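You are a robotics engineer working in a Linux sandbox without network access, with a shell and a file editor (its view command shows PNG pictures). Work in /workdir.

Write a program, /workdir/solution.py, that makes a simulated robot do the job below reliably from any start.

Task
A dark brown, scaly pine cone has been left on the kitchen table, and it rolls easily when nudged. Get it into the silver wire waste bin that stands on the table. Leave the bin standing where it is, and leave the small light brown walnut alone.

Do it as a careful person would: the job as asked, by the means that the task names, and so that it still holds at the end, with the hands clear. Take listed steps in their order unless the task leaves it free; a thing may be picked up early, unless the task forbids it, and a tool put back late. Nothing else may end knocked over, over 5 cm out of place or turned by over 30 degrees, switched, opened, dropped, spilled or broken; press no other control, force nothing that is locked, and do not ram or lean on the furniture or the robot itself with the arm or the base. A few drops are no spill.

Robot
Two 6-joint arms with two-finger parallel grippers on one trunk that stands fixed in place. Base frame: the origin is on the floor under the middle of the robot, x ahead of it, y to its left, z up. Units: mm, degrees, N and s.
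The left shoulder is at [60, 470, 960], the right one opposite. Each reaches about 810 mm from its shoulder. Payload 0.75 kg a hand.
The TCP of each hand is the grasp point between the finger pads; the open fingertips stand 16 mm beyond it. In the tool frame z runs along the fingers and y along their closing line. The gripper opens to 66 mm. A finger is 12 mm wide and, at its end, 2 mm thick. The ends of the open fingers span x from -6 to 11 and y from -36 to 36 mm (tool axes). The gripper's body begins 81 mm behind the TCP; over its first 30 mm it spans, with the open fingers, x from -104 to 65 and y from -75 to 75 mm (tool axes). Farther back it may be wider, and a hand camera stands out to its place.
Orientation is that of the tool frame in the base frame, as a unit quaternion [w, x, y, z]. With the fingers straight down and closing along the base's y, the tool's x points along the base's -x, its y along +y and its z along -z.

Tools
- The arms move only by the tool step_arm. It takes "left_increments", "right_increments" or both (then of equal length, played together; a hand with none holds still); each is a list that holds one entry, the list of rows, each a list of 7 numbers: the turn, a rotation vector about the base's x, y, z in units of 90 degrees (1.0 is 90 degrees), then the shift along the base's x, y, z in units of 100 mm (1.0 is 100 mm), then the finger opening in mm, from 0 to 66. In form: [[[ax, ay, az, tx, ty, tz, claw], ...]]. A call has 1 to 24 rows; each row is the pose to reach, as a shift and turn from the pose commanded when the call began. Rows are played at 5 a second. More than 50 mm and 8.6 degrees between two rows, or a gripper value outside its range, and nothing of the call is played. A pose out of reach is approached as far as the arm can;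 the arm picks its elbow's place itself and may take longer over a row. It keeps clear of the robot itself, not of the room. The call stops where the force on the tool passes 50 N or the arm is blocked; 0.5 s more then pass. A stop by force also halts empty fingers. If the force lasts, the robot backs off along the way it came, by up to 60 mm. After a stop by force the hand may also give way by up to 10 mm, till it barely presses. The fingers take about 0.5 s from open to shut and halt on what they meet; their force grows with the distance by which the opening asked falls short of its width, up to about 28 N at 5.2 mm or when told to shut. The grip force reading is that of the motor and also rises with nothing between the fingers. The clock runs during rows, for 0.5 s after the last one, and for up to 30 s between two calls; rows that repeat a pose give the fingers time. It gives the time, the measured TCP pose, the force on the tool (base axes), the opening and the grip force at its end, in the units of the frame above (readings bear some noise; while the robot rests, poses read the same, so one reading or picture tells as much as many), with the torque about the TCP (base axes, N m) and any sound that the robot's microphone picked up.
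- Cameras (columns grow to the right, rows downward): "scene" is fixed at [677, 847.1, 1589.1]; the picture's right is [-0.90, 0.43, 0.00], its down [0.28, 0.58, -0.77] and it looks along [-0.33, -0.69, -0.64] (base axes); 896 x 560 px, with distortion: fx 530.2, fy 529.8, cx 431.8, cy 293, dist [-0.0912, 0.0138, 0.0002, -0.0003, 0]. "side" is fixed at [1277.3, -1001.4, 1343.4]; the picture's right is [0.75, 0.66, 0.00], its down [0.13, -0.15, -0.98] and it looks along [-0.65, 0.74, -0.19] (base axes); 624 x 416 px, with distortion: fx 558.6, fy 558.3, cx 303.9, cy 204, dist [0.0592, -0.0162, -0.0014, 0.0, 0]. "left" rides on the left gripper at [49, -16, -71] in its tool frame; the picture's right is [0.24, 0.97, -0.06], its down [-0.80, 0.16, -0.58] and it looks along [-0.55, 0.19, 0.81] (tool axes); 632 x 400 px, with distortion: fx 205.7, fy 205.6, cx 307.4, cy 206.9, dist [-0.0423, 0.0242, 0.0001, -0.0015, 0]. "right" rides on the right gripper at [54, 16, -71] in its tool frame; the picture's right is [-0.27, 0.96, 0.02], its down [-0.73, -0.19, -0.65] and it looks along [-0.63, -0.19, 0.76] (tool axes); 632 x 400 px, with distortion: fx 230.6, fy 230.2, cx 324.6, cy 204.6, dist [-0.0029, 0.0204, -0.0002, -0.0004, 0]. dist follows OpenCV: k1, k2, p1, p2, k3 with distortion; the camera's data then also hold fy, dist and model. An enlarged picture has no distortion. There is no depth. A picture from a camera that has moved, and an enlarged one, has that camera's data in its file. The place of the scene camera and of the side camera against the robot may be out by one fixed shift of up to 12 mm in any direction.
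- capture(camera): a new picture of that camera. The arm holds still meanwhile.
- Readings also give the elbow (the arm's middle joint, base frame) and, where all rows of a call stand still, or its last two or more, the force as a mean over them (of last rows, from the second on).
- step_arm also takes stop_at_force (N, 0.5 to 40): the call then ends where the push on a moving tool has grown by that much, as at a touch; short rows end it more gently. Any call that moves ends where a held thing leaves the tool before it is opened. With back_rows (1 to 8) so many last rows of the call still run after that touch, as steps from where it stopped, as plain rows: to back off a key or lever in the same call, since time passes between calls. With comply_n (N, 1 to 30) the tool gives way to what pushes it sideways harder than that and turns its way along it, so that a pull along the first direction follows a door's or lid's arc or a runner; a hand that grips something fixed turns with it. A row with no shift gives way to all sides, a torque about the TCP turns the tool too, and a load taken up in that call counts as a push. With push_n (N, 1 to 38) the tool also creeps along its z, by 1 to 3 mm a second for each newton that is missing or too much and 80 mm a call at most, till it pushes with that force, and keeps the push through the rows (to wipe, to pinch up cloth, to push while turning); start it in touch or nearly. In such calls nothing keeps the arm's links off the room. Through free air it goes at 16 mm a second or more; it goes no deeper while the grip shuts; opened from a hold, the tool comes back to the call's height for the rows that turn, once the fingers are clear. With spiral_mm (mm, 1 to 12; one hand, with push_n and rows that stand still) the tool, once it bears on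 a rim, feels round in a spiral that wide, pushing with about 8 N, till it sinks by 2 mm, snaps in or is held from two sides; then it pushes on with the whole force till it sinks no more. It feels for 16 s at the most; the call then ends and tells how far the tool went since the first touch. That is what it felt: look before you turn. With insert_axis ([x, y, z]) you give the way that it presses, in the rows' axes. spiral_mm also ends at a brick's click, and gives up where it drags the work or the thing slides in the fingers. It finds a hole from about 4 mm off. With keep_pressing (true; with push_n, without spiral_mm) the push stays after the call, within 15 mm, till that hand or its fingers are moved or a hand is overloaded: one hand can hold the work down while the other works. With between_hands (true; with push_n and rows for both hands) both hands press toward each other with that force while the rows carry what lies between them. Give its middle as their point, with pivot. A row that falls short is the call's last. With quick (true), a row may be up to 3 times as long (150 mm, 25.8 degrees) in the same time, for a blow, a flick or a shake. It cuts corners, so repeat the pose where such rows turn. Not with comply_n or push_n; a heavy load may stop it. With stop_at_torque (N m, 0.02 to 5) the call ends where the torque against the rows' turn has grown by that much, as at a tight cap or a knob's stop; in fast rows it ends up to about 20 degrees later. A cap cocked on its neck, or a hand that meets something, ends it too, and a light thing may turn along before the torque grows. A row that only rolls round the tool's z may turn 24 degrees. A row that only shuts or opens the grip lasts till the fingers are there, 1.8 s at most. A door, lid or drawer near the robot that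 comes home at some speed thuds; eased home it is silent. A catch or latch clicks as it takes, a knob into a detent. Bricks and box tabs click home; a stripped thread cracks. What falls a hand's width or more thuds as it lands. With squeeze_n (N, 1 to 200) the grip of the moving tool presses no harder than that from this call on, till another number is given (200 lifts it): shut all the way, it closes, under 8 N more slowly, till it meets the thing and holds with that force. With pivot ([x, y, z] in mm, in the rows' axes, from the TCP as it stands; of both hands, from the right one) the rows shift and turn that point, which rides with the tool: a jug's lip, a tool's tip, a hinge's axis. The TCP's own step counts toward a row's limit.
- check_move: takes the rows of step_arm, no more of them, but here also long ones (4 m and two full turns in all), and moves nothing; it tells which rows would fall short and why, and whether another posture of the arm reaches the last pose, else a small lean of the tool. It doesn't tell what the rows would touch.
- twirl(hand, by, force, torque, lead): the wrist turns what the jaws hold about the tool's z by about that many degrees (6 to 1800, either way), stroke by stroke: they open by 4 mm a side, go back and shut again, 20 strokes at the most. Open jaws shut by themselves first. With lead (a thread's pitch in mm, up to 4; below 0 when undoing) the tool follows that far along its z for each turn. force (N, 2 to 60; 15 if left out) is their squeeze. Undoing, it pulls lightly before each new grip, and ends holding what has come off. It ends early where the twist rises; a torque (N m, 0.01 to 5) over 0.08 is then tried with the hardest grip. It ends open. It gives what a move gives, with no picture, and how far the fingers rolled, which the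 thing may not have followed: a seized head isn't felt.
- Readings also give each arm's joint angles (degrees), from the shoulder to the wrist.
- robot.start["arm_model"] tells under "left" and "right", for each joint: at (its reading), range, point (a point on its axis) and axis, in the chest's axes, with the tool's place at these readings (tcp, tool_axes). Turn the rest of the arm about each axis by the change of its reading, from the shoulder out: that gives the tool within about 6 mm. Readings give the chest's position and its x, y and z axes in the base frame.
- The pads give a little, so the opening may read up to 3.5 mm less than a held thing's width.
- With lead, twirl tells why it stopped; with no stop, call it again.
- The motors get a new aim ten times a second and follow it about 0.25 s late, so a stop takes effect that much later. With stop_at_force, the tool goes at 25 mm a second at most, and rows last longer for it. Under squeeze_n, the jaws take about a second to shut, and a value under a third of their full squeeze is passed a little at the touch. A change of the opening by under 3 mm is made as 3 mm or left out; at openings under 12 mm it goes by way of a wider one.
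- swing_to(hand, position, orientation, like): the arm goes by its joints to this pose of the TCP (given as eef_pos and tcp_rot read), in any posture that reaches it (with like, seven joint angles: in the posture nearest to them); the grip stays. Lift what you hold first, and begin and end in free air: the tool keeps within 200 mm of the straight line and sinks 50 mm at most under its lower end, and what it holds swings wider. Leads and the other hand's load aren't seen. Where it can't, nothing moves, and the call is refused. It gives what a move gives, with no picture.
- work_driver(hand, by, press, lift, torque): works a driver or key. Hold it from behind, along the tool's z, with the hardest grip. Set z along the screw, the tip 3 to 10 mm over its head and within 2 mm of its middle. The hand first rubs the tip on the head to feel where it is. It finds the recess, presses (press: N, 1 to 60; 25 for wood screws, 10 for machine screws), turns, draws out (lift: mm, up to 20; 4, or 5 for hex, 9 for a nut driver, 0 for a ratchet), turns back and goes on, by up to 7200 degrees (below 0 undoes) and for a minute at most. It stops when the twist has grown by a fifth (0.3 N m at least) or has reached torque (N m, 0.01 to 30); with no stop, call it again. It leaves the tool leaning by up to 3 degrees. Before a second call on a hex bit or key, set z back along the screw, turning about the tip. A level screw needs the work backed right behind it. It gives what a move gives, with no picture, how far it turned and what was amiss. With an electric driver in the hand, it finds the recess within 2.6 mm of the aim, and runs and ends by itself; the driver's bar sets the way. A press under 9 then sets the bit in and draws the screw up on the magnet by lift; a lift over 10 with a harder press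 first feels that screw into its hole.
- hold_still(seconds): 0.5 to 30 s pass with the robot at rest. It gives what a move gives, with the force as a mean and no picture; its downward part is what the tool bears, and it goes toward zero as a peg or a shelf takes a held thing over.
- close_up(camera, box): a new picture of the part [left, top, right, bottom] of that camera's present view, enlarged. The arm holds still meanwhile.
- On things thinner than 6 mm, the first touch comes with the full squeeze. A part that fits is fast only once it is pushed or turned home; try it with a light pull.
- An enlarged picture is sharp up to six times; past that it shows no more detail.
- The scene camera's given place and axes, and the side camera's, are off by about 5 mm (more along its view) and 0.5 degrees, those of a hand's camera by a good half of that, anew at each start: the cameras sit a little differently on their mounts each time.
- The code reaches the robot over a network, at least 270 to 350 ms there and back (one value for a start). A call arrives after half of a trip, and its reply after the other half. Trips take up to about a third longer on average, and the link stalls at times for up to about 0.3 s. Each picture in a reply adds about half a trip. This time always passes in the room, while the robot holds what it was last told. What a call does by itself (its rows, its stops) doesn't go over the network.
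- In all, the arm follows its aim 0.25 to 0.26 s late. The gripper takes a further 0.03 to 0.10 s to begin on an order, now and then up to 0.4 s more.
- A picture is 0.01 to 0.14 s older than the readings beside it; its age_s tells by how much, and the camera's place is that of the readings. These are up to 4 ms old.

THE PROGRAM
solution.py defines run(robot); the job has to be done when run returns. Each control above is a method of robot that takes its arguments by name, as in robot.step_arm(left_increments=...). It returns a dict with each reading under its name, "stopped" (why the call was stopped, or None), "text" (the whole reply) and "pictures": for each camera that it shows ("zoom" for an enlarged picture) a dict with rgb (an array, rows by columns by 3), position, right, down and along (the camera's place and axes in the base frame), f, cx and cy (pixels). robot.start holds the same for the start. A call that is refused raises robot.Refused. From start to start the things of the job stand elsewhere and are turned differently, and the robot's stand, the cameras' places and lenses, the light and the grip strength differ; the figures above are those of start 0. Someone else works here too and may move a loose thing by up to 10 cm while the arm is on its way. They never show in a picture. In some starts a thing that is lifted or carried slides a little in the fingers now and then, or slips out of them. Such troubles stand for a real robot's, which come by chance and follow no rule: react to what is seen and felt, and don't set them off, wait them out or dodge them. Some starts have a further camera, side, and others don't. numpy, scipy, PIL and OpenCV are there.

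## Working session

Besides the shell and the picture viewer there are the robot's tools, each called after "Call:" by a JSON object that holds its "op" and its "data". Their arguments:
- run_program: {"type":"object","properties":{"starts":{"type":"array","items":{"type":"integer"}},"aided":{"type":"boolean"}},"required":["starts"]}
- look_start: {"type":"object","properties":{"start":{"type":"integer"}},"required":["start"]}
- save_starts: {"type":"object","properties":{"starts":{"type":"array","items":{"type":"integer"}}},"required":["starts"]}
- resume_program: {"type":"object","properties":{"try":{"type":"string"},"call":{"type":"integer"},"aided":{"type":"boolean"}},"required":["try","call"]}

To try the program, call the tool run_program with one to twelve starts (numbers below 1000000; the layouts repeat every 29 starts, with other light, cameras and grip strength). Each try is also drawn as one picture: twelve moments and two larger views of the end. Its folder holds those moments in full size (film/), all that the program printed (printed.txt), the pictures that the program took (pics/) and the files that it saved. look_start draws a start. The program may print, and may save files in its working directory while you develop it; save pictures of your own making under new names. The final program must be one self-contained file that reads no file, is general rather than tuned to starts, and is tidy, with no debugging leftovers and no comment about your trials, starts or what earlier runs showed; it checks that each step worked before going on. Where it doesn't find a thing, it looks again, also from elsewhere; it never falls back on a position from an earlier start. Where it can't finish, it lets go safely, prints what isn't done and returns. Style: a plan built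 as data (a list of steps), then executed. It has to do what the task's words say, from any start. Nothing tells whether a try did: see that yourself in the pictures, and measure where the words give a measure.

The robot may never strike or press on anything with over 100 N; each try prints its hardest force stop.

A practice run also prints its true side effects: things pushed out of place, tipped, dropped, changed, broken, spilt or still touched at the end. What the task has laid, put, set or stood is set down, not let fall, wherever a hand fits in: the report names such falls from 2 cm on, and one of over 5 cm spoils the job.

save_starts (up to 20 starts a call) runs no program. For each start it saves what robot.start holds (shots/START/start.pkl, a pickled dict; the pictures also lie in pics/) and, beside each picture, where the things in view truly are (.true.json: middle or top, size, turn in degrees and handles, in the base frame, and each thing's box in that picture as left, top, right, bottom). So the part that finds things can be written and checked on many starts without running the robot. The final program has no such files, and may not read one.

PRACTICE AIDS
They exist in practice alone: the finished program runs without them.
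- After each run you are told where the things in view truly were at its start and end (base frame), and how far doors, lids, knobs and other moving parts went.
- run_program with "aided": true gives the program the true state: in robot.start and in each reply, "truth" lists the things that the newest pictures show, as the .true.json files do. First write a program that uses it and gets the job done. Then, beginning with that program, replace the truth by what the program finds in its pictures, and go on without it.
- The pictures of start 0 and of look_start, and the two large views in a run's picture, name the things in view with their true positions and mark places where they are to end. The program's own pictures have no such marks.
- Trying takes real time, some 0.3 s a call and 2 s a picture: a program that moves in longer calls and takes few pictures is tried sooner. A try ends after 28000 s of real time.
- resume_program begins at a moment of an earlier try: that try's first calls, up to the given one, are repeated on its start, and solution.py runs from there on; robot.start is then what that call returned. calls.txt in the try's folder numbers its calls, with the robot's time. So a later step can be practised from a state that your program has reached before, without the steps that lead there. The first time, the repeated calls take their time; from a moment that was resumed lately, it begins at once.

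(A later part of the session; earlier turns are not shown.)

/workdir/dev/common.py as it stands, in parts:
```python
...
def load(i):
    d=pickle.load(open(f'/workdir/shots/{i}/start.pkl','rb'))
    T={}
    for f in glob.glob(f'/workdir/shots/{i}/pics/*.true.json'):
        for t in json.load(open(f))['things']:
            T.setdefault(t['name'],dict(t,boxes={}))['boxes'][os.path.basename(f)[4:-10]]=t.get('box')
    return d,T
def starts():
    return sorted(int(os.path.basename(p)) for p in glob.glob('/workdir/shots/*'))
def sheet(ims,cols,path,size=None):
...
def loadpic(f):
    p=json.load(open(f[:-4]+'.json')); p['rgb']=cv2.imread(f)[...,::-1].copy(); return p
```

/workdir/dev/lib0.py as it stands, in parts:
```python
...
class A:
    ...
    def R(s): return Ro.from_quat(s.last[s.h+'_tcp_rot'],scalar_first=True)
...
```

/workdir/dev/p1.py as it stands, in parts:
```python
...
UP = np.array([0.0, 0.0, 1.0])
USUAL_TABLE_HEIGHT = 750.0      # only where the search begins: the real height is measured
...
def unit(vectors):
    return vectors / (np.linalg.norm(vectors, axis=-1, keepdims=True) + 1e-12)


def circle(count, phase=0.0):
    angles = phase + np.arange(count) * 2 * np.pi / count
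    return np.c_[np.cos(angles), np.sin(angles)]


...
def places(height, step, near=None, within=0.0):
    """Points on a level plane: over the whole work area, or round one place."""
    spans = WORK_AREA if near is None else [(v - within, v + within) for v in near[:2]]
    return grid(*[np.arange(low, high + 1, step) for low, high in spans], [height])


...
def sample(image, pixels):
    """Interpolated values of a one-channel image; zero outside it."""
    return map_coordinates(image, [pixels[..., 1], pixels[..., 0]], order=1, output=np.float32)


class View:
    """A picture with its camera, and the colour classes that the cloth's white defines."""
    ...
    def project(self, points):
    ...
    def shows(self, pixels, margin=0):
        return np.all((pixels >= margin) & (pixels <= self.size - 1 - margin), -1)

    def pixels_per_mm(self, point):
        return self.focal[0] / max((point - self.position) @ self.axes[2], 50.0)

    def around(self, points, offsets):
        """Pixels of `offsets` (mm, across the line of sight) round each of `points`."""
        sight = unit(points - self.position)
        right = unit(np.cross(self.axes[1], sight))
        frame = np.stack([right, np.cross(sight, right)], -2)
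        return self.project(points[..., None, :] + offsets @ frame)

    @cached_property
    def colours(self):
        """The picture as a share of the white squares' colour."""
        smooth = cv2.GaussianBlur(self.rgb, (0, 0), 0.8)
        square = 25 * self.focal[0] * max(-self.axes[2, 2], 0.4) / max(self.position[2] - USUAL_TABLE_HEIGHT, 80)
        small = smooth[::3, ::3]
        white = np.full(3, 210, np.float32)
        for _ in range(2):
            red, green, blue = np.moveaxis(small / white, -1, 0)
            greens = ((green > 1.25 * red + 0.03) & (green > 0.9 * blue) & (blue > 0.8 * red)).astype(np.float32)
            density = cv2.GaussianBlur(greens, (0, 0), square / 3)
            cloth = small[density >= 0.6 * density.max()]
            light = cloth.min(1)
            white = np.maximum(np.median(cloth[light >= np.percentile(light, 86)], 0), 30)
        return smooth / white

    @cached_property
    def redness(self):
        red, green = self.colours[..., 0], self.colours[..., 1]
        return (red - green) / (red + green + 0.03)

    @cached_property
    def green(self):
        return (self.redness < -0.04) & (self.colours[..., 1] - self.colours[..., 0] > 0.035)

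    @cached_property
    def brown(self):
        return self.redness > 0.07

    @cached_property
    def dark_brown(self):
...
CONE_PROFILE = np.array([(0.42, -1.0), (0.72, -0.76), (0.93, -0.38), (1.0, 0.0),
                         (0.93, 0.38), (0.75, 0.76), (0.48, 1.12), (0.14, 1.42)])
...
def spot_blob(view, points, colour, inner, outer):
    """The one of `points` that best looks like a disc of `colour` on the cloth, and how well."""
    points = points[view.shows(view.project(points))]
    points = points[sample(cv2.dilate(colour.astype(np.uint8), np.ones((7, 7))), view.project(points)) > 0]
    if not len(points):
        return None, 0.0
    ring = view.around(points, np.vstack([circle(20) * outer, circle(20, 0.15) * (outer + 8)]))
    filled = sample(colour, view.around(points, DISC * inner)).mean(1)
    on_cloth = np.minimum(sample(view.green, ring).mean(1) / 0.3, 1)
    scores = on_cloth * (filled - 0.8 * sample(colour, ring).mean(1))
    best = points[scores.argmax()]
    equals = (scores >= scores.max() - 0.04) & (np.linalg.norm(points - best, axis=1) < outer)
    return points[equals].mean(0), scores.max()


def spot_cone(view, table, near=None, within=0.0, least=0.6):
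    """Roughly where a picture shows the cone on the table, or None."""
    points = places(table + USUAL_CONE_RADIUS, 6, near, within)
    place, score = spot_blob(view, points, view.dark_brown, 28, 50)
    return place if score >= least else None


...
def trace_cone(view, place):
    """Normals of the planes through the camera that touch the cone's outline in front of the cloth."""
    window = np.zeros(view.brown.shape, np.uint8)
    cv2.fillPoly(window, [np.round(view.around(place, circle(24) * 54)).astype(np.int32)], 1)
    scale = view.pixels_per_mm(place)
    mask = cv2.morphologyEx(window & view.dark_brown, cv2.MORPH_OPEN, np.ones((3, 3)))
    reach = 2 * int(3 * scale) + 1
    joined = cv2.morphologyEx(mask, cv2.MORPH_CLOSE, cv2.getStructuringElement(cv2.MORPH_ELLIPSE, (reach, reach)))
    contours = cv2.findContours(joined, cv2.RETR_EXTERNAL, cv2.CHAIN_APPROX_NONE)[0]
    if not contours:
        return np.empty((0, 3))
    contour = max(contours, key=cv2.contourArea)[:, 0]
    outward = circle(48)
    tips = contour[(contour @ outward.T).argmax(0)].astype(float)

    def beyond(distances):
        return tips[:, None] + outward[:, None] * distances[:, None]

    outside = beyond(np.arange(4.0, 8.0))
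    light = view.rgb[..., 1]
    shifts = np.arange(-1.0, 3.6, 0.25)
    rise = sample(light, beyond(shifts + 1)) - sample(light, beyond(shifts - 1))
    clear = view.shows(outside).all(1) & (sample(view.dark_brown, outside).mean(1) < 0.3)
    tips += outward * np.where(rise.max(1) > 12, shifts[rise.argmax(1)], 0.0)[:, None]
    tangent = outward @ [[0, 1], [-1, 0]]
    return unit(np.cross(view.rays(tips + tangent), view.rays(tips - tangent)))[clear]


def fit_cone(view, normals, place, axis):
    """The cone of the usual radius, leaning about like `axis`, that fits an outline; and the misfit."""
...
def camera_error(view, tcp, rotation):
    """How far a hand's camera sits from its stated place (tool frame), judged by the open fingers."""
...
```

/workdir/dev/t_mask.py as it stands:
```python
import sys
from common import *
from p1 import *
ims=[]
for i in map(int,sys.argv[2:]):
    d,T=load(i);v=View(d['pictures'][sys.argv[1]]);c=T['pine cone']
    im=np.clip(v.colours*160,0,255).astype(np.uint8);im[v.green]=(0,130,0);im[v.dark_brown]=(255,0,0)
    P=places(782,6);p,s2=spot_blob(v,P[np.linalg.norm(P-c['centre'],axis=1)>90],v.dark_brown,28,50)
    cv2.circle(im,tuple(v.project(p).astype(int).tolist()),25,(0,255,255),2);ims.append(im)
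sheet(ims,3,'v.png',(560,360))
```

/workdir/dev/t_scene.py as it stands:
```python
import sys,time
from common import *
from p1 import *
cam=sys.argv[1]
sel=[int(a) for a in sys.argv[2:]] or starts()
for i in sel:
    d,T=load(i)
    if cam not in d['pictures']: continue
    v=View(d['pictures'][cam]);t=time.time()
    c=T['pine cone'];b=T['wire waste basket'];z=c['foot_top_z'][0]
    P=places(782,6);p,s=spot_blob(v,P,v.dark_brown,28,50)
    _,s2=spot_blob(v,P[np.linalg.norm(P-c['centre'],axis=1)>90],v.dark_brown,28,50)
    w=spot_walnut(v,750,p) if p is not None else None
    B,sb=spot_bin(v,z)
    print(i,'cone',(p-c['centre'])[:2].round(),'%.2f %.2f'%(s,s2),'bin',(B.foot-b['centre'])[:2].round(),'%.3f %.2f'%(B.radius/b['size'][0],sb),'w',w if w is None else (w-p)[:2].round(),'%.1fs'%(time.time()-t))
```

View /workdir/dev/v.png

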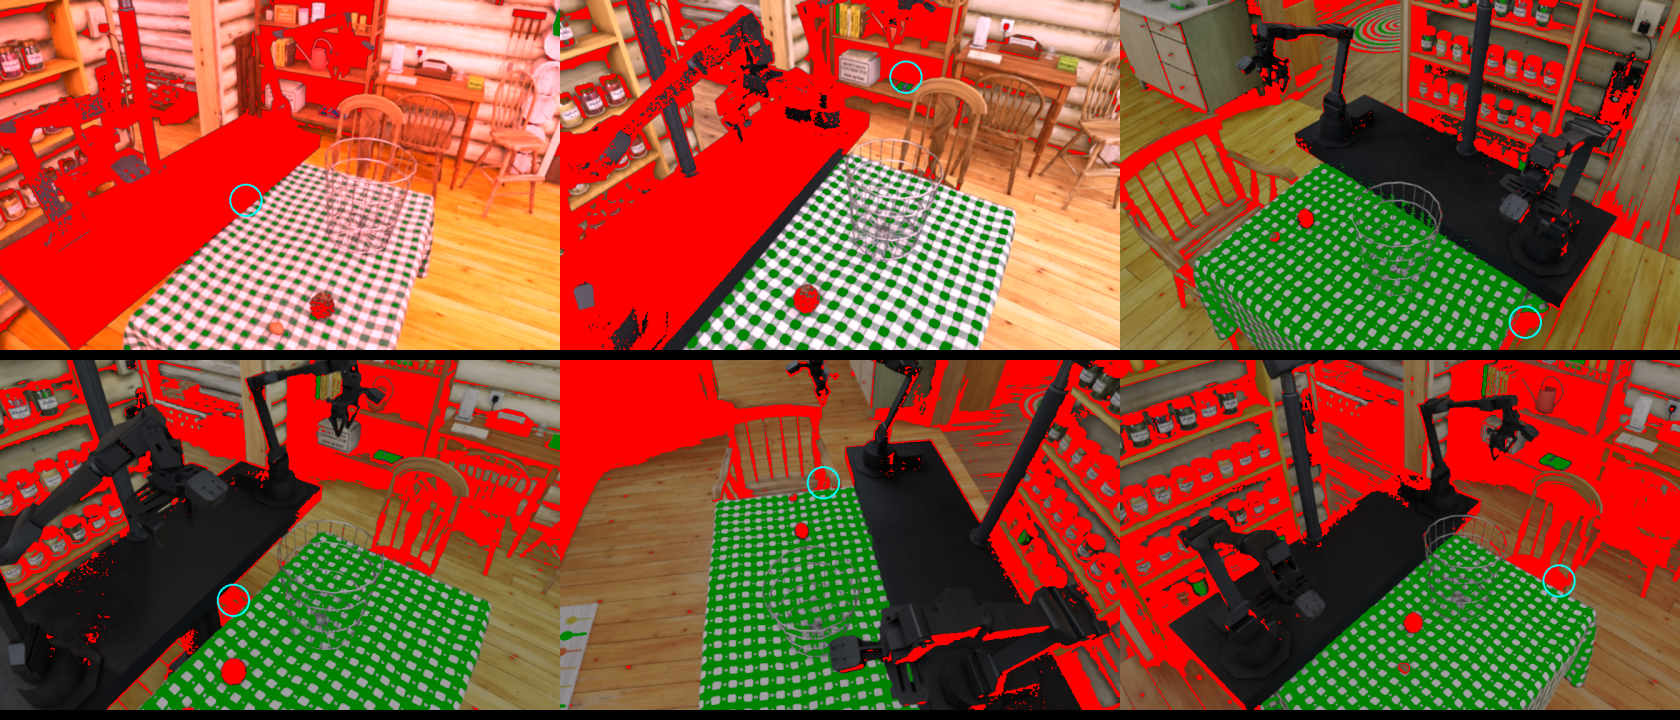

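```bash
cd /workdir/dev; cat > ed.py <<'E'
def sub(path,start,end,new):
    s=open(path).read(); i=s.index(start); j=s.index(end,i+1) if end else len(s)
    open(path,'w').write(s[:i]+new+s[j:])
def rep(path,old,new):
    s=open(path).read(); assert s.count(old)==1,(s.count(old),old); open(path,'w').write(s.replace(old,new))
E
python3 - <<'E'
from ed import *
sub('p1.py','    @cached_property\n    def colours','    @cached_property\n    def redness','''    @cached_property
    def cloth(self):
        """The convex part of the picture that the green checked tablecloth covers."""
        red, green, blue = np.moveaxis(cv2.GaussianBlur(self.rgb, (0, 0), 0.8), -1, 0)
        greens = (green > 1.2 * red + 6) & (green > 0.9 * blue) & (blue > 0.85 * red)
        corners = self.project(places(USUAL_TABLE_HEIGHT, 20))
        greens &= self.hull(corners[self.shows(corners, -self.size[0])])
        square = 25 * self.focal[0] * max(-self.axes[2, 2], 0.4) / max(self.position[2] - USUAL_TABLE_HEIGHT, 120)
        density = cv2.blur(greens.astype(np.float32), (2 * int(square) + 1,) * 2)
        labels = cv2.connectedComponents((density > 0.08).astype(np.uint8))[1]
        sizes = np.bincount(labels[greens], minlength=labels.max() + 1)
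        kept = greens & (labels > 0) & (sizes >= 0.1 * sizes.max())[labels]
        return self.hull(np.argwhere(kept)[:, ::-1])

    @cached_property
    def colours(self):
        """The picture as a share of the colour of the cloth's white squares."""
        smooth = cv2.GaussianBlur(self.rgb, (0, 0), 0.8)
        cloth = smooth[self.cloth] if self.cloth.any() else np.full((1, 3), 210, np.float32)
        light = cloth.min(1)
        return smooth / np.maximum(np.median(cloth[light >= np.percentile(light, 90)], 0), 30)

''')
rep('p1.py','    def around(self','''    def hull(self, pixels):
        mask = np.zeros(self.size[::-1], np.uint8)
        if len(pixels):
            cv2.fillConvexPoly(mask, cv2.convexHull(np.round(pixels).astype(np.int32)), 1)
        return mask > 0

    def around(self''')
rep('p1.py','''    points = points[view.shows(view.project(points))]
    points = points[sample(cv2.dilate(colour.astype(np.uint8), np.ones((7, 7))), view.project(points)) > 0]
''','''    likely = view.cloth & cv2.dilate(colour.astype(np.uint8), np.ones((7, 7)))
    points = points[sample(likely, view.project(points)) > 0]
''')
rep('p1.py','.mean(1) / 0.3, 1)','.mean(1) / 0.4, 1)')
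rep('p1.py','view.dark_brown, 28, 50','view.dark_brown, 25, 48')
rep('p1.py','''    window = np.zeros(view.brown.shape, np.uint8)
    cv2.fillPoly(window, [np.round(view.around(place, circle(24) * 54)).astype(np.int32)], 1)
''','''    window = view.hull(view.around(place, circle(24) * 54)).astype(np.uint8)
''')
E
sed -i 's/28,50/25,48/g' t_scene.py t_mask.py
cat > t_cone.py <<'E'
import sys,time
from common import *
from p1 import *
for cam in ('scene','side'):
  out=[]
  for i in starts():
    d,T=load(i)
    if cam not in d['pictures']: continue
    v=View(d['pictures'][cam]);c=T['pine cone']
    P=places(782,6);near=np.linalg.norm(P-c['centre'],axis=1)<110
    p,s=spot_blob(v,P[near],v.dark_brown,25,48);_,s2=spot_blob(v,P[~near],v.dark_brown,25,48)
    out.append('%d:%.2f/%.2f'%(i,s,s2))
  print(cam,' '.join(out))
E
python3 t_cone.py
cat > t_hand.py <<'E'
from common import *
from p1 import *
import re
for run,i,h in (('004_start5',5,'right'),('004_start10',10,'right')):
    d,T=load(i);C=np.array(T['pine cone']['centre'])
    v0=View(d['pictures'][h]);R0=Ro.from_quat(d[h+'_tcp_rot'],scalar_first=True);p0=np.array(d[h+'_eef_pos'])
    mount=R0.inv().apply(v0.position-p0);A=v0.axes@R0.as_matrix()
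    for f in sorted(glob.glob(f'/workdir/runs/{run}/pics/*_{h}.png'))[1:28]:
        v=View(loadpic(f));R=Ro.from_matrix(v.axes.T@A);p=v.position-R.apply(mount)
        e=camera_error(v,p,R);e0=camera_error(v0,p0,R0);v.position+=R.apply(e0)
        pl=spot_cone(v,750,C,100)
        if pl is None: print('none');continue
        n=trace_cone(v,pl);c,m=fit_cone(v,n,pl,UP)
        s=T['pine cone']['size'][0]/64;cc=v.position+s*(c.centre-v.position)
        print(f[-13:-10],e,len(n),'%.2f sl %.2f'%(m,c.slimness),'seen',R.inv().apply(cc-p).round(1),'seen-read',R.inv().apply(cc-C).round(1))
E
python3 t_hand.py
```

```text
scene 0:0.95/0.24 1:1.00/0.24 2:0.98/0.28 3:1.00/0.11 4:1.00/0.10 5:0.99/0.32 6:1.00/0.35 7:1.00/0.17 8:1.00/0.20 9:0.93/0.27 10:0.78/0.25 11:1.00/0.27 12:0.97/0.27 13:1.00/0.22 14:1.00/0.11 15:0.96/0.35 16:0.93/0.25 17:1.00/0.18 18:1.00/0.09 19:0.96/0.40 20:1.00/0.20 21:1.00/0.34 22:0.98/0.25 23:1.00/0.17 24:1.00/0.20 25:1.00/0.41 26:0.94/0.74 27:1.00/0.16 28:0.96/0.10 29:1.00/0.43 30:1.00/0.20 31:0.90/0.28 32:1.00/0.29 33:1.00/0.18 34:0.97/0.19 35:1.00/0.26 36:0.97/0.31 37:1.00/0.28 38:0.99/0.00 39:1.00/0.19
side 0:1.00/0.23 1:1.00/0.08 2:0.78/0.17 3:1.00/0.22 4:1.00/0.21 5:0.91/0.28 6:0.92/0.24 7:0.98/0.25 8:1.00/0.32 9:0.99/0.23 10:1.00/0.22 11:0.99/0.24 12:1.00/0.18 13:1.00/0.17 14:1.00/0.17 15:0.89/0.40 16:0.88/0.13 17:0.96/0.20 18:1.00/0.25 19:0.18/0.32 20:1.00/0.22 21:0.92/0.34 22:1.00/0.48 23:1.00/0.23 24:0.95/0.07 25:1.00/0.28 26:1.00/0.23 27:0.82/0.01 28:0.96/0.20 29:1.00/0.17 30:1.00/0.30 31:0.96/0.20 32:0.98/-0.02 33:1.00/0.11 34:0.84/0.27 35:0.94/0.33 36:0.79/0.17 37:1.00/0.21 38:0.93/0.34 39:1.00/0.25
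005 [-2.24 -0.58  1.89] 48 0.44 sl 1.06 seen [ -1.9  -1.3 208.5] seen-read [-1.4 -0.3  8.3]
007 [-2.23 -0.61  1.96] 48 0.42 sl 1.10 seen [ -2.3   0.9 139.1] seen-read [-0.6  1.8  8.6]
010 [-2.31 -0.62  1.96] 48 0.43 sl 1.08 seen [-10.    2.1  78.3] seen-read [0.6 3.3 7.6]
012 [-2.32 -0.62  1.98] 48 0.37 sl 1.07 seen [-8.7  2.1 77.9] seen-read [0.5 3.4 6.6]
014 [-2.32 -0.59  1.89] 48 0.42 sl 1.07 seen [-8.8  0.2 78. ] seen-read [0.3 3.3 7. ]
017 [-2.29 -0.58  1.91] 48 0.37 sl 1.08 seen [-8.3 -2.3 77.5] seen-read [0.8 3.3 6.8]
019 [-2.28 -0.56  1.87] 48 0.37 sl 1.08 seen [-8.5 -4.1 78. ] seen-read [0.2 3.3 7.1]
021 [-2.27 -0.55  1.85] 48 0.40 sl 1.08 seen [-8.5 -5.7 77.9] seen-read [0.5 3.2 7.3]
024 [-2.28 -0.55  1.84] 48 0.37 sl 1.09 seen [-8.4 -5.7 78.2] seen-read [0.5 3.2 7.5]
026 [-2.28 -0.57  1.87] 48 0.37 sl 1.08 seen [-7.9 -4.6 76.9] seen-read [0.6 3.2 6.3]
028 [-2.3  -0.58  1.92] 48 0.41 sl 1.06 seen [-7.5 -3.  76.9] seen-read [0.6 3.4 6.8]
031 [-2.32 -0.59  1.89] 48 0.42 sl 1.08 seen [-7.3 -1.3 77.3] seen-read [0.9 3.2 7.1]
033 [-2.34 -0.6   1.93] 48 0.41 sl 1.08 seen [-7.4  1.4 77.4] seen-read [0.7 3.3 7.2]
035 [-2.34 -0.61  1.95] 48 0.40 sl 1.08 seen [-7.6  3.  77.9] seen-read [0.2 3.  7.8]
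038 [-2.35 -0.61  1.93] 48 0.46 sl 1.10 seen [-7.7  4.9 77.4] seen-read [0.6 3.1 7.6]
040 [-2.36 -0.61  1.83] 48 0.38 sl 1.08 seen [-7.7  7.  76.8] seen-read [1.  3.3 7. ]
042 [-2.35 -0.61  1.88] 48 0.41 sl 1.08 seen [-7.7  7.  77.2] seen-read [0.9 3.3 7.3]
045 [-2.34 -0.61  1.9 ] 48 0.42 sl 1.08 seen [-7.7  5.7 76.9] seen-read [0.7 3.3 7.3]
047 [-2.33 -0.61  1.97] 48 0.46 sl 1.09 seen [-7.7  3.1 77. ] seen-read [0.6 3.4 7.4]
049 [-2.34 -0.61  1.93] 48 0.46 sl 1.06 seen [-7.7  1.  76.8] seen-read [0.5 3.1 7.1]
052 [-2.32 -0.59  1.89] 48 0.43 sl 1.07 seen [-7.8 -0.7 76.7] seen-read [0.6 3.3 7. ]
056 [-2.3  -0.58  1.91] 48 0.37 sl 1.09 seen [-0.4  3.2 79.4] seen-read [0.6 3.2 6.8]
059 [-2.35 -0.62  1.97] 48 0.41 sl 1.09 seen [-2.4  3.7 66. ] seen-read [0.4 3.5 7.1]
061 [-2.32 -0.63  2.09] 48 0.53 sl 1.10 seen [-3.5  4.2 51.1] seen-read [0.9 3.6 7. ]
063 [-2.38 -0.6   2.  ] 48 0.58 sl 1.08 seen [-3.3  4.6 34. ] seen-read [1.4 4.1 6.4]
066 [-2.4  -0.65  2.06] 48 0.66 sl 1.09 seen [-1.8  4.6 19. ] seen-read [1.7 4.2 6.7]
068 [-5.12  1.21  9.38] 37 1.13 sl 1.07 seen [16.8 -6.7 -5. ] seen-read [20.8 -7.1 -3.1]
005 [-2.78 -1.42  3.04] 48 0.55 sl 0.94 seen [  1.  -11.3 213.5] seen-read [ 1.  -9.1  9.9]
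007 [-2.77 -1.42  3.03] 48 0.26 sl 0.99 seen [  1.   -6.6 140.4] seen-read [ 1.5 -6.   7.8]
010 [-2.79 -1.41  3.07] 48 0.31 sl 0.99 seen [-1.1 -2.8 86.4] seen-read [ 1.  -3.2  7.5]
012 [-2.8  -1.41  3.09] 48 0.27 sl 0.98 seen [-1.7 -4.4 85.2] seen-read [ 1.1 -3.2  7.2]
014 [-2.78 -1.42  3.06] 48 0.31 sl 0.97 seen [-2.4 -6.1 84.4] seen-read [ 0.8 -3.3  7.3]
016 [-2.78 -1.42  3.06] 48 0.29 sl 0.95 seen [-2.3 -7.7 83.8] seen-read [ 1.  -3.2  7. ]
019 [-2.78 -1.42  3.03] 48 0.25 sl 0.98 seen [-2.5 -9.  83.3] seen-read [ 0.9 -3.1  7.3]
021 [-2.77 -1.42  3.04] 48 0.33 sl 0.96 seen [ -2.2 -11.2  82.7] seen-read [ 1.1 -3.3  6.8]
023 [-2.77 -1.42  3.03] 48 0.37 sl 0.97 seen [ -2.4 -11.2  83.1] seen-read [ 1.  -3.3  7.2]
026 [-2.77 -1.42  3.03] 48 0.26 sl 0.97 seen [-2.3 -9.1 83.1] seen-read [ 0.9 -3.3  7.1]
028 [-2.78 -1.41  3.07] 48 0.25 sl 0.96 seen [-2.2 -7.2 82.9] seen-read [ 1.2 -3.5  6.9]
030 [-2.78 -1.42  3.06] 48 0.34 sl 0.98 seen [-2.2 -5.2 83.3] seen-read [ 1.1 -3.2  7.2]
032 [-2.78 -1.41  3.05] 48 0.26 sl 0.98 seen [-1.9 -3.5 83. ] seen-read [ 1.4 -3.3  6.8]
035 [-2.79 -1.41  3.08] 48 0.32 sl 0.97 seen [-2.3 -0.7 83.5] seen-read [ 1.1 -3.3  7.3]
037 [-2.8  -1.41  3.1 ] 48 0.32 sl 0.97 seen [-2.2  1.  83.4] seen-read [ 1.1 -3.3  7.3]
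039 [-2.8  -1.41  3.1 ] 48 0.28 sl 0.96 seen [-2.1  3.3 83. ] seen-read [ 1.2 -3.4  6.6]
042 [-2.8 -1.4  3.1] 48 0.26 sl 0.98 seen [-2.   3.1 83.2] seen-read [ 1.3 -3.3  6.9]
044 [-2.79 -1.41  3.08] 48 0.26 sl 0.97 seen [-2.   0.6 83.1] seen-read [ 1.4 -3.1  7. ]
046 [-2.79 -1.41  3.08] 48 0.30 sl 0.97 seen [-2.2 -0.4 83.4] seen-read [ 1.2 -3.1  7.4]
048 [-2.78 -1.41  3.07] 48 0.31 sl 0.99 seen [-2.  -3.3 83.4] seen-read [ 1.4 -3.2  7.3]
051 [-2.77 -1.41  3.03] 48 0.25 sl 0.96 seen [-2.1 -5.1 82.8] seen-read [ 1.4 -2.9  6.7]
055 [-2.79 -1.42  3.09] 48 0.22 sl 0.97 seen [ 2.4 -4.2 80.5] seen-read [ 1.1 -3.3  6.8]
058 [-2.76 -1.42  3.03] 48 0.24 sl 0.97 seen [ 7.4 -3.1 69. ] seen-read [ 1.2 -2.4  6.6]
060 [-2.77 -1.42  3.03] 48 0.25 sl 0.96 seen [ 7.2 -2.2 53.1] seen-read [ 1.2 -1.7  6.2]
063 [-2.76 -1.41  3.08] 48 0.27 sl 0.96 seen [ 6.4 -1.4 37.8] seen-read [ 1.2 -1.2  6. ]
065 [-2.68 -1.49  2.7 ] 48 0.91 sl 1.05 seen [ 6.  -0.8 19.4] seen-read [ 1.4 -0.5  3.2]
067 [-2.82 -1.58  3.19] 41 0.52 sl 0.94 seen [7.4 0.2 6.1] seen-read [ 1.3 -0.1  4.3]
```

```bash
cd /workdir/dev; cat > p2.py <<'E'
# ---------------------------------------------------------------------------------------- arms

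SHOULDERS = {"left": np.array([60.0, 470.0, 960.0]), "right": np.array([60.0, -470.0, 960.0])}
UPPER_ARM, FOREARM, HAND_LENGTH = 305.9, 300.0, 199.7
OPEN, SHUT = 66.0, 0.0


class Setback(Exception):
    """A step did not work out; the job goes on from a fresh look."""


class Pose(NamedTuple):
    position: np.ndarray
    rotation: Rotation

    @property
    def forward(self):
        return self.rotation.apply(UP)

    @property
    def wrist(self):
        return self.position - HAND_LENGTH * self.forward

    def to_base(self, points):
        return self.position + self.rotation.apply(points)

    def to_tool(self, points):
        return self.rotation.inv().apply(points - self.position)

    def shifted(self, by):
        return Pose(self.position + by, self.rotation)


class Arm:
    """One arm: its geometry, its latest readings, and moves to absolute poses."""

    def __init__(self, robot, side):
        self.robot, self.side, self.shoulder = robot, side, SHOULDERS[side]
        self.readings = robot.start
        self.commanded = self.pose
        self.opening = OPEN
        self.camera_shift = None

    @property
    def pose(self):
        w, x, y, z = self.readings[f"{self.side}_tcp_rot"]
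        return Pose(np.array(self.readings[f"{self.side}_eef_pos"], float), Rotation.from_quat([x, y, z, w]))

    @property
    def width(self):
        return self.readings[f"{self.side}_grip_width"]

    def distance(self, point):
        return np.linalg.norm((point - self.shoulder)[:2])

    def heading(self, point):
        """The turn about the vertical that points the arm at `point`."""
        x, y = (point - self.shoulder)[:2]
        return Rotation.from_rotvec(np.arctan2(y, x) * UP)

    def aimed(self, point, tilt, roll=0.0, tool_point=np.zeros(3)):
        """The pose with `tool_point` at `point` and the fingers leaning outward by `tilt` from straight down."""
        rotation = self.heading(point) * Rotation.from_euler("YZ", [180 - tilt, roll], degrees=True)
        return Pose(point - rotation.apply(tool_point), rotation)

    def elbow(self, pose):
        """Where the elbow is at `pose`; None if that is out of reach or needs the arm nearly straight."""
        line = pose.wrist - self.shoulder
        length = np.linalg.norm(line)
        if not 170 < length < 596:
            return None
        along = (length ** 2 + UPPER_ARM ** 2 - FOREARM ** 2) / (2 * length)
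        upward = unit(UP - line * line[2] / length ** 2)
        elbow = self.shoulder + line * along / length + upward * np.sqrt(UPPER_ARM ** 2 - along ** 2)
        return elbow if unit(pose.wrist - elbow) @ pose.forward > np.cos(np.radians(118)) else None

    def between(self, start, end, share):
        """A pose on the way between two poses, with the wrist sweeping round the shoulder."""
        headings = [self.heading(pose.wrist) for pose in (start, end)]
        wrists = [h.inv().apply(pose.wrist - self.shoulder) for h, pose in zip(headings, (start, end))]
        turns = [h.inv() * pose.rotation for h, pose in zip(headings, (start, end))]
        heading, turn = [a * Rotation.from_rotvec(share * (a.inv() * b).as_rotvec()) for a, b in (headings, turns)]
        wrist = self.shoulder + heading.apply(wrists[0] + share * (wrists[1] - wrists[0]))
        return Pose(wrist + (heading * turn).apply(HAND_LENGTH * UP), heading * turn)

    def path(self, start, end, step):
        """Poses from `start` (left out) to `end`, about `step` mm and at most 7 degrees apart."""
        marks = [self.between(start, end, share) for share in np.linspace(0, 1, 9)]
        worst = max(max(np.linalg.norm(b.position - a.position) / step,
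                        np.degrees((b.rotation * a.rotation.inv()).magnitude()) / 7) for a, b in zip(marks, marks[1:]))
        count = max(int(np.ceil(8 * worst)), 1)
        return [self.between(start, end, k / count) for k in range(1, count + 1)]

    def play(self, poses, **options):
        """Run poses as the rows of one call; tells why it was stopped, or None."""
        rows = [np.r_[(pose.rotation * self.commanded.rotation.inv()).as_rotvec(degrees=True) / 90,
                      (pose.position - self.commanded.position) / 100, self.opening].tolist() for pose in poses]
        self.readings = self.robot.step_arm(**{f"{self.side}_increments": [rows]}, **options)
        cut_short = self.readings["stopped"] or "out of reach" in self.readings["text"]
        self.commanded = self.pose if cut_short else poses[-1]
        return self.readings["stopped"]

    def move(self, *goals, step=35.0):
        poses = [pose for a, b in zip((self.commanded, *goals), goals) for pose in self.path(a, b, step)]
        for first in range(0, len(poses), 24):
            stopped = self.play(poses[first:first + 24])
            if stopped:
                raise Setback(f"the {self.side} arm was stopped: {stopped}")

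    def creep(self, position, step=6.0):
        """Bring the TCP's reading to a nearby position in spite of joint friction, most exactly sideways."""
        self.move(self.commanded.shifted(position - self.pose.position), step=step)
        sideways = self.heading(position).apply([0, 1, 0])
        for _ in range(8):
            miss = (position - self.pose.position) @ sideways
            if abs(miss) < 0.5:
                break
            self.move(self.commanded.shifted(miss * sideways))

    def grip(self, opening, **options):
        self.opening = opening
        self.play([self.commanded] * 2, **options)

    def look(self):
        """A picture from the hand's camera, with the camera's place corrected against the fingers."""
        view = View(self.robot.capture(camera=self.side)["pictures"][self.side])
        if self.camera_shift is None and self.width > OPEN - 1:
            self.camera_shift = camera_error(view, *self.pose)
        if self.camera_shift is not None:
            view.position += self.pose.rotation.apply(self.camera_shift)
        return view


E
cat > x1.py <<'E'
import json
LOG=open('log.txt','w')
np.set_printoptions(precision=1,suppress=True,linewidth=200)
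def log(*a): print(*a,file=LOG,flush=True)
def truth(d,name):
    for x in d['truth']:
        if name in x['name']: return x
def zoom(robot,cam,P,half):
    v=View(robot.start['pictures'][cam]);u=v.project(P);r=half*v.pixels_per_mm(P)*np.array([1.5,1])
    if not v.shows(u): return
    return robot.close_up(camera=cam,box=[int(x) for x in np.r_[np.maximum(u-r,0),np.minimum(u+r,v.size)]])
def run(robot):
    c=truth(robot.start,'cone');b=truth(robot.start,'basket');C=np.array(c['centre']);B=np.array(b['centre']);z0=c['foot_top_z'][0]
    log(c)
    for cam in ('scene','side'): zoom(robot,cam,C,60)
    a=min((Arm(robot,s) for s in SHOULDERS),key=lambda a:a.distance(C))
    tilt=next(t for t in range(0,60,5) if a.elbow(a.aimed(C,t).shifted(a.heading(C).apply([25,0,0]))) is not None and a.elbow(a.aimed(C,t,0,np.array([4,0,150]))) is not None)
    log(a.side,a.distance(C),tilt)
    def high(P,t):
        R=a.aimed(P,t).rotation;return Pose(a.shoulder+a.heading(P).apply([330,0,370])+R.apply(HAND_LENGTH*UP),R)
    def tr(tag):
        t=truth(robot.capture(camera=a.side),'cone');log(tag,a.width,a.readings[a.side+'_finger_force'],t and (t['centre'],t['tilt'],t['yaw'],a.pose.to_tool(np.array(t['centre']))))
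    a.move(high(C,tilt),a.aimed(C,tilt,0,np.array([4,0,150])))
    s=c['size'][0]/64;pl=C;prev=None;drift=np.zeros(3)
    for d in (90,55,42,32,None):
        v=a.look();pl=spot_cone(v,pl[2]-32,pl,60);n=trace_cone(v,pl);k,m=fit_cone(v,n,pl,UP)
        pl=v.position+s*(k.centre-v.position);t=a.pose.to_tool(pl)
        if prev is None: prev=(pl,t,v.position,k.centre-v.position)
        else: drift=(pl-prev[0])/(prev[1][2]-t[2]);log('  R est %.2f'%(32*np.linalg.norm(v.position-prev[2])/np.linalg.norm(k.centre-v.position-prev[3])))
        log(len(n),'%.2f'%m,t,drift*100)
        if d: a.creep(pl+drift*(t[2]-d)-a.pose.rotation.apply([4,0,d]))
    home=a.pose.position
    a.grip(SHUT,squeeze_n=15);tr('shallow')
    a.grip(SHUT,squeeze_n=200);tr('hard')
    a.move(a.commanded.shifted(-60*a.pose.forward),step=10);tr('lift')
    a.move(high(C,tilt));tr('high')
    a.move(high(C,70));tr('tilt')
    for cam in ('scene','side'):
        o=zoom(robot,cam,a.pose.wrist+60*a.pose.forward,220)
    json.dump([a.side,a.pose.position.tolist(),a.pose.rotation.as_quat().tolist()],open('pose.json','w'))
    if a.distance(B)<620:
        a.move(high(B,45),a.aimed(B+[0,0,260],45));tr('over')
        a.move(a.aimed(B+[0,0,150],45))
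        a.grip(OPEN);a.move(a.aimed(B+[0,0,260],45));tr('end')
E
cat p1.py p2.py x1.py > ../solution.py
```

```text
(no output)
```

Call:
{"op": "run_program", "data": {"starts": [1,6,10,11,22], "aided": true}}

```text
start 1: the program ran to its end; ended at 40 s after 30 calls; force stops 0; side effects: none; picture: runs/005_start1/film.png
truly, at the start (base frame, mm): pine cone middle [581.0, -32.0, 793.0], turned 33.0 degrees; wire waste basket middle [502.0, 234.0, 899.0], turned -8.0 degrees
truly, at the end (base frame, mm): pine cone middle [581.0, -32.0, 793.0], turned 33.0 degrees; wire waste basket middle [502.0, 234.0, 899.0], turned -8.0 degrees

start 6: the program ran to its end; ended at 43 s after 35 calls; force stops 0; side effects: pine cone is still touched; picture: runs/005_start6/film.png
truly, at the start (base frame, mm): pine cone middle [666.0, 390.0, 786.0], turned 40.0 degrees; wire waste basket middle [451.0, -30.0, 895.0], turned -170.0 degrees
truly, at the end (base frame, mm): pine cone middle [600.0, 397.0, 1243.0], turned 54.0 degrees; wire waste basket middle [451.0, -30.0, 895.0], turned -170.0 degrees

start 10: the program crashed; ended at 26 s after 21 calls; force stops 0; side effects: pine cone is still touched; picture: runs/005_start10/film.png
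truly, at the start (base frame, mm): pine cone middle [334.0, -507.0, 789.0], turned 9.0 degrees; wire waste basket middle [591.0, -186.0, 890.0], turned -49.0 degrees
truly, at the end (base frame, mm): pine cone middle [330.0, -504.0, 790.0], turned 16.0 degrees; wire waste basket middle [591.0, -186.0, 890.0], turned -49.0 degrees; walnut middle [215.0, -596.0, 768.0], turned -43.0 degrees; gingham tablecloth middle [346.0, -298.0, 642.0], its own corners [[-279.0, -341.0, 434.0], [246.0, -865.0, 318.0], [918.0, -118.0, 321.0], [391.0, 316.0, 444.0]], 42% lying open
Traceback (most recent call last):
  File "solution.py", line 543, in run
    a.move(a.commanded.shifted(-60*a.pose.forward),step=10);tr('lift')
    ~~~~~~^^^^^^^^^^^^^^^^^^^^^^^^^^^^^^^^^^^^^^^^^^^^^^^^^
  File "solution.py", line 483, in move
    raise Setback(f"the {self.side} arm was stopped: {stopped}")
<run_path>.Setback: the right arm was stopped: stopped in row 5 (right hand): the held thing left the tool; the commanded pose is now the measured one

start 11: the program crashed; ended at 31 s after 23 calls; force stops 0; side effects: pine cone on the floor; pine cone does not stay where it was left; picture: runs/005_start11/film.png
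truly, at the start (base frame, mm): pine cone middle [644.0, -722.0, 796.0], turned 79.0 degrees; wire waste basket middle [370.0, -845.0, 897.0], turned 114.0 degrees
truly, at the end (base frame, mm): pine cone middle [889.0, -656.0, 796.0], turned -16.0 degrees; wire waste basket middle [370.0, -845.0, 897.0], turned 114.0 degrees
Traceback (most recent call last):
  File "solution.py", line 545, in run
    a.move(high(C,70));tr('tilt')
    ~~~~~~^^^^^^^^^^^^
  File "solution.py", line 483, in move
    raise Setback(f"the {self.side} arm was stopped: {stopped}")
<run_path>.Setback: the right arm was stopped: stopped in row 8 (right hand): the held thing left the tool; the commanded pose is now the measured one

start 22: the program crashed; ended at 25 s after 19 calls; force stops 0; side effects: the hand isn't clear of pine cone; picture: runs/005_start22/film.png
truly, at the start (base frame, mm): pine cone middle [487.0, 206.0, 795.0], turned -115.0 degrees; wire waste basket middle [393.0, -146.0, 884.0], turned -47.0 degrees
truly, at the end (base frame, mm): pine cone middle [483.0, 208.0, 795.0], turned -99.0 degrees; wire waste basket middle [393.0, -146.0, 884.0], turned -47.0 degrees; walnut middle [518.0, 302.0, 774.0], turned 175.0 degrees; gingham tablecloth middle [513.0, -6.0, 650.0], its own corners [[999.0, 403.0, 447.0], [237.0, 520.0, 331.0], [147.0, -528.0, 337.0], [866.0, -529.0, 457.0]], 42% lying open
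Traceback (most recent call last):
  File "solution.py", line 543, in run
    a.move(a.commanded.shifted(-60*a.pose.forward),step=10);tr('lift')
    ~~~~~~^^^^^^^^^^^^^^^^^^^^^^^^^^^^^^^^^^^^^^^^^^^^^^^^^
  File "solution.py", line 483, in move
    raise Setback(f"the {self.side} arm was stopped: {stopped}")
<run_path>.Setback: the left arm was stopped: stopped in row 7 (left hand): the held thing left the tool; the commanded pose is now the measured one
```

```bash
cd /workdir; for i in 1 6 10 11 22; do cut -c1-110 runs/005_start$i/log.txt; done; cd dev; python3 - <<'E'
from common import *
ims=[]
for k in (4,6,'z'):
  for r in (1,6,10,11,22):
    fs=[f for f in sorted(glob.glob(f'/workdir/runs/005_start{r}/pics/*.png')) if '/000' not in f and ('zoom' in f)==(k=='z')]
    im=cv2.imread(fs[k if k!='z' else 1])[...,::-1]
    ims.append(im[:330,130:500].copy() if k!='z' else im[:,80:-80])
sheet(ims,5,'v.png',(330,295))
E
```

```text
{'name': 'pine cone', 'centre': [581.0, -32.0, 793.0], 'size': [69.0, 69.0, 68.0], 'yaw': 33.0, 'tilt': 0, 'fo
right 680.6504242267098 35
48 0.95 [  0.5  -4.8 157.7] [0. 0. 0.]
  R est 33.34
48 0.48 [ 2.5  1.2 87. ] [-0.8  1.2  4.1]
  R est 30.08
32 1.46 [ 4.5 -1.  42.6] [-4.2 -3.3 11.9]
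  R est 25.98
38 1.65 [ 9.8 -1.6 23.8] [-10.8 -10.4  19.7]
  R est 21.86
32 1.53 [ 5.6 -0.8 -9.5] [-19.2 -17.7  26.5]
shallow 0.0 19.9 ([581.0, -32.0, 793.0], 0, 33.0, array([-17.6,   5.1,  40.8]))
hard 0.0 19.8 ([581.0, -32.0, 793.0], 0, 33.0, array([-17.6,   5.1,  40.8]))
lift 0.0 19.6 ([581.0, -32.0, 793.0], 0, 33.0, array([-17.5,   4.9,  97.5]))
high 0.0 19.1 ([581.0, -32.0, 793.0], 0, 33.0, array([  0.4,  -2. , 422.2]))
tilt 0.0 20.1 ([581.0, -32.0, 793.0], 0, 33.0, array([353.8,   0.2, 317.2]))
{'name': 'pine cone', 'centre': [666.0, 390.0, 786.0], 'size': [67.0, 67.0, 70.0], 'yaw': 40.0, 'tilt': 0, 'fo
left 611.2577197876523 15
48 0.62 [  1.9  -2.  159. ] [0. 0. 0.]
  R est 33.85
48 0.42 [ 2.6  2.6 90.1] [ 4.3  2.7 -0.2]
  R est 33.32
48 0.40 [ 3.5 -0.9 52.4] [2.9 2.3 1.3]
  R est 33.05
48 0.41 [ 4.5  0.1 40.7] [2.8 2.1 2.1]
  R est 32.95
48 0.45 [ 3.4  0.1 32.7] [2.8 2.1 2.4]
shallow 51.2 12.8 ([666.0, 389.0, 785.0], 1, 40.0, array([ 1.1, -2.1, 26.3]))
hard 50.9 32.1 ([667.0, 389.0, 785.0], 1, 40.0, array([ 0.6, -1.8, 26.4]))
lift 50.9 31.3 ([650.0, 391.0, 820.0], 2, 40.0, array([ 0.8, -2.1, 25.5]))
high 50.8 31.6 ([446.0, 419.0, 1102.0], 1, 40.0, array([ 1.1, -0.5, 24.1]))
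tilt 50.8 32.0 ([600.0, 397.0, 1243.0], 54, 54.0, array([-4.9, -2.7, 21.1]))
{'name': 'pine cone', 'centre': [334.0, -507.0, 789.0], 'size': [68.0, 68.0, 74.0], 'yaw': 9.0, 'tilt': 0, 'fo
right 276.4868893817571 0
48 0.30 [  3.8  -6.4 159.3] [0. 0. 0.]
  R est 33.41
48 0.26 [ 3.9  3.6 91. ] [1.  5.  1.2]
  R est 33.32
48 0.27 [ 2.3 -0.7 54.1] [1.3 4.3 1.9]
  R est 33.26
48 0.24 [ 4.9 -0.3 41.6] [1.2 4.3 2.1]
  R est 33.37
48 0.24 [ 4.6  0.6 33.7] [1.2 4.5 1.7]
shallow 50.0 13.2 ([335.0, -508.0, 789.0], 0, 9.0, array([ 4. ,  0.3, 27.3]))
hard 49.2 18.7 ([335.0, -508.0, 789.0], 1, 12.0, array([ 4. ,  0.2, 27.3]))
{'name': 'pine cone', 'centre': [644.0, -722.0, 796.0], 'size': [68.0, 68.0, 70.0], 'yaw': 79.0, 'tilt': 0, 'f
right 636.0503124753576 20
48 0.59 [ -4.9   4.3 158.9] [0. 0. 0.]
  R est 33.07
48 0.49 [ 5.  -4.6 86.6] [-3.4 -5.6  1.9]
  R est 33.09
48 0.40 [ 3.1  0.6 54.9] [-3.6 -5.3  2.3]
  R est 33.11
48 0.36 [ 3.7 -0.1 42. ] [-3.7 -5.4  2.2]
  R est 29.02
44 1.06 [ 6.1  5.5 14.1] [-6.9  1.  13. ]
shallow 51.5 12.9 ([645.0, -725.0, 796.0], 0, 80.0, array([ 3.6,  1.9, 25.1]))
hard 51.1 31.9 ([645.0, -725.0, 796.0], 0, 80.0, array([ 3.6,  1.9, 25.1]))
lift 50.9 32.4 ([623.0, -716.0, 826.0], 2, 80.0, array([ 5.5,  1.1, 26. ]))
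high 50.9 32.1 ([430.0, -637.0, 1103.0], 1, 78.0, array([ 4.1, -4.1, 23.8]))
{'name': 'pine cone', 'centre': [487.0, 206.0, 795.0], 'size': [68.0, 68.0, 73.0], 'yaw': -115.0, 'tilt': 0, '
left 502.02091589892945 0
48 0.67 [ -5.6   9.3 162.8] [0. 0. 0.]
  R est 33.15
48 0.44 [10.  -4.4 92.5] [-2.3 -5.3  1.9]
  R est 33.03
48 0.41 [ 3.6 -0.7 53.8] [-2.3 -5.7  2.6]
  R est 33.14
48 0.40 [ 4.2  0.1 42.3] [-2.2 -5.6  2.4]
  R est 33.31
48 0.38 [ 3.2  0.2 33.1] [-2.1 -5.8  1.9]
shallow 54.5 15.5 ([487.0, 206.0, 794.0], 1, -114.0, array([ 2.1, -1.7, 23.9]))
hard 54.2 32.2 ([487.0, 206.0, 794.0], 1, -114.0, array([ 2.1, -1.7, 23.9]))
```

View /workdir/dev/v.png

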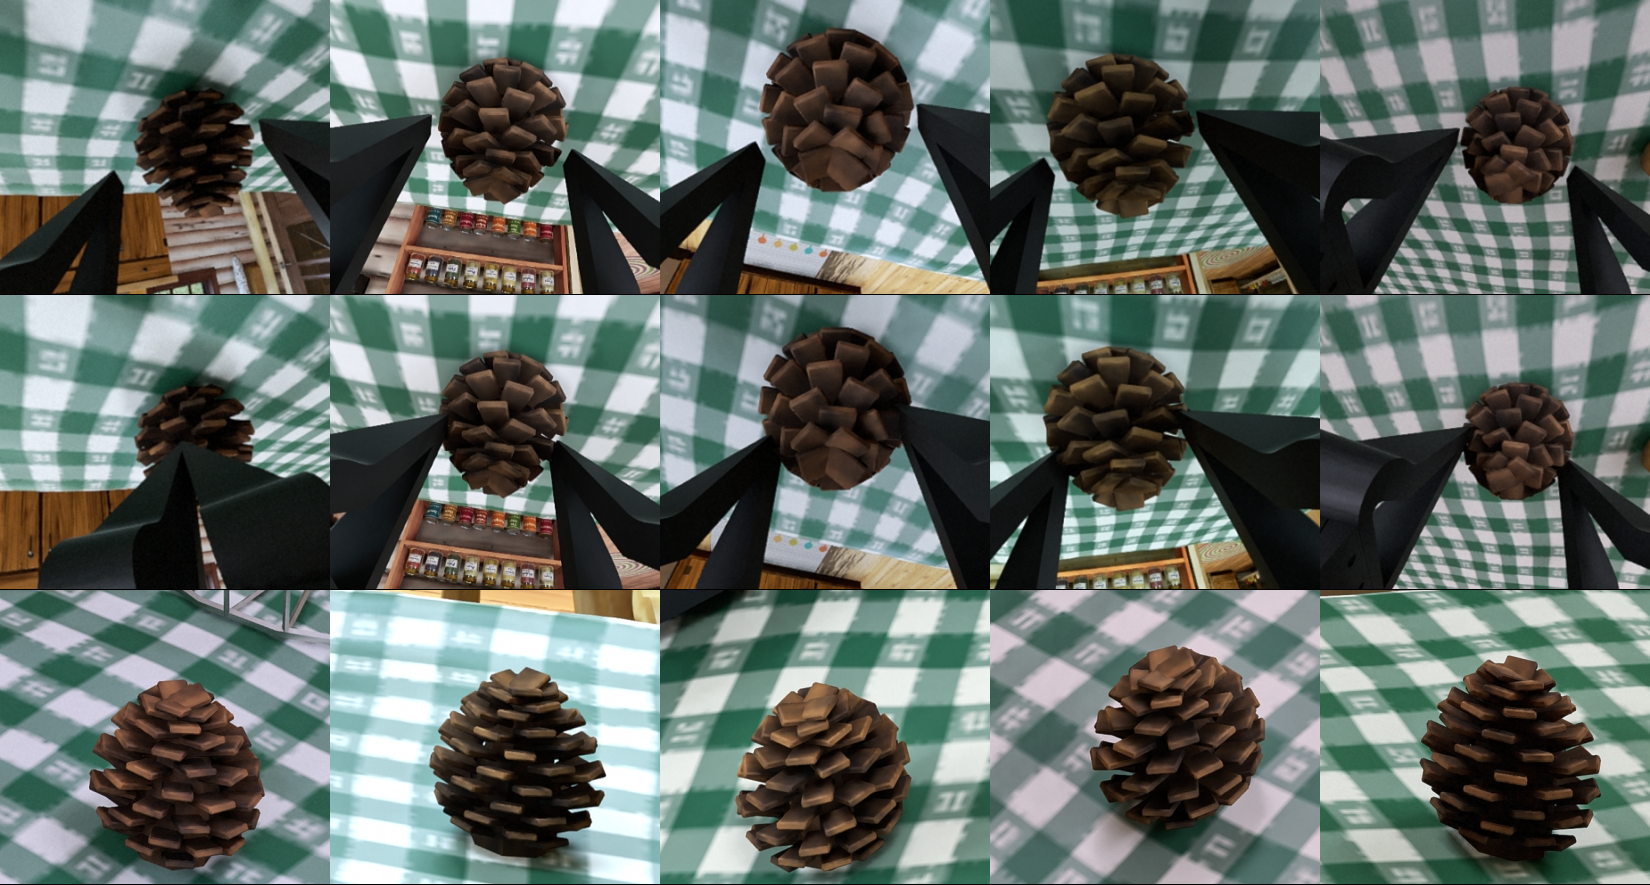

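```bash
cd /workdir/dev; python3 - <<'E'
from ed import *
sub('x1.py','    home=a.pose.position',None,'''    Z=a.pose.to_tool(pl)[2]
    for d in np.arange(29,-10,-3):
        a.creep(pl+drift*(Z-d)-a.pose.rotation.apply([4,0,d]))
        a.grip(SHUT,squeeze_n=4);w=a.width;f=a.readings[a.side+'_finger_force'];a.grip(OPEN)
        t=truth(robot.capture(camera=a.side),'cone')
        log('tip z %.1f w %.1f f %.1f'%(a.pose.position[2]-16-z0,w,f),t['centre'],t['tilt'],t['yaw'],a.readings[a.side+'_force'][2])
''')
E
cat p1.py p2.py x1.py > ../solution.py
cat > prof.py <<'E'
from common import *
from p1 import *
import p1
data=[]
for r in (1,6,10,11,22):
    d,T=load(r);c=T['pine cone']
    for f in sorted(glob.glob(f'/workdir/runs/005_start{r}/pics/*zoom.png'))[:2]+[f for f in sorted(glob.glob(f'/workdir/runs/005_start{r}/pics/*t.png')) if '/000' not in f][:(2 if r>1 else 0)]:
        v=View(loadpic(f));pl=spot_cone(v,c['foot_top_z'][0],c['centre'],80)
        if pl is None: print('miss',f);continue
        data.append((v,trace_cone(v,pl),pl,c))
zs=np.array([0,.06,.12,.2,.28,.36,.44,.52,.6,.7,.8,.9,1.])
def res(x):
    out=[];r=x[:13];top=x[13]
    for k,(v,n,pl,c) in enumerate(data):
        D,_,H=c['size'];p=x[14+3*k:17+3*k]
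        s=np.max(np.outer(np.hypot(n[:,0],n[:,1]),r*D/2)+np.outer(n[:,2],(zs*top-.5)*H),1)
        out.append(n@(p-v.position)+s);out.append([(np.linalg.norm(p-v.position)-np.linalg.norm(c['centre']-v.position))/3])
    sl=np.diff(r)/np.diff(zs);out.append(np.diff(sl,2)*1.0)
    return np.concatenate(out)
x0=np.r_[np.interp(zs,(CONE_PROFILE[:,1]+1)/2.42,CONE_PROFILE[:,0]),1,np.ravel([d[2] for d in data])]
r=least_squares(res,x0,loss='soft_l1');np.set_printoptions(precision=3);print(zs,r.x[:14],np.std(r.fun),sep='\n')
E
python3 prof.py
```

```text
[0.   0.06 0.12 0.2  0.28 0.36 0.44 0.52 0.6  0.7  0.8  0.9  1.  ]
[0.334 0.538 0.691 0.851 0.921 0.977 0.99  0.968 0.919 0.818 0.683 0.516 0.289 1.033]
1.5995134395839863
```

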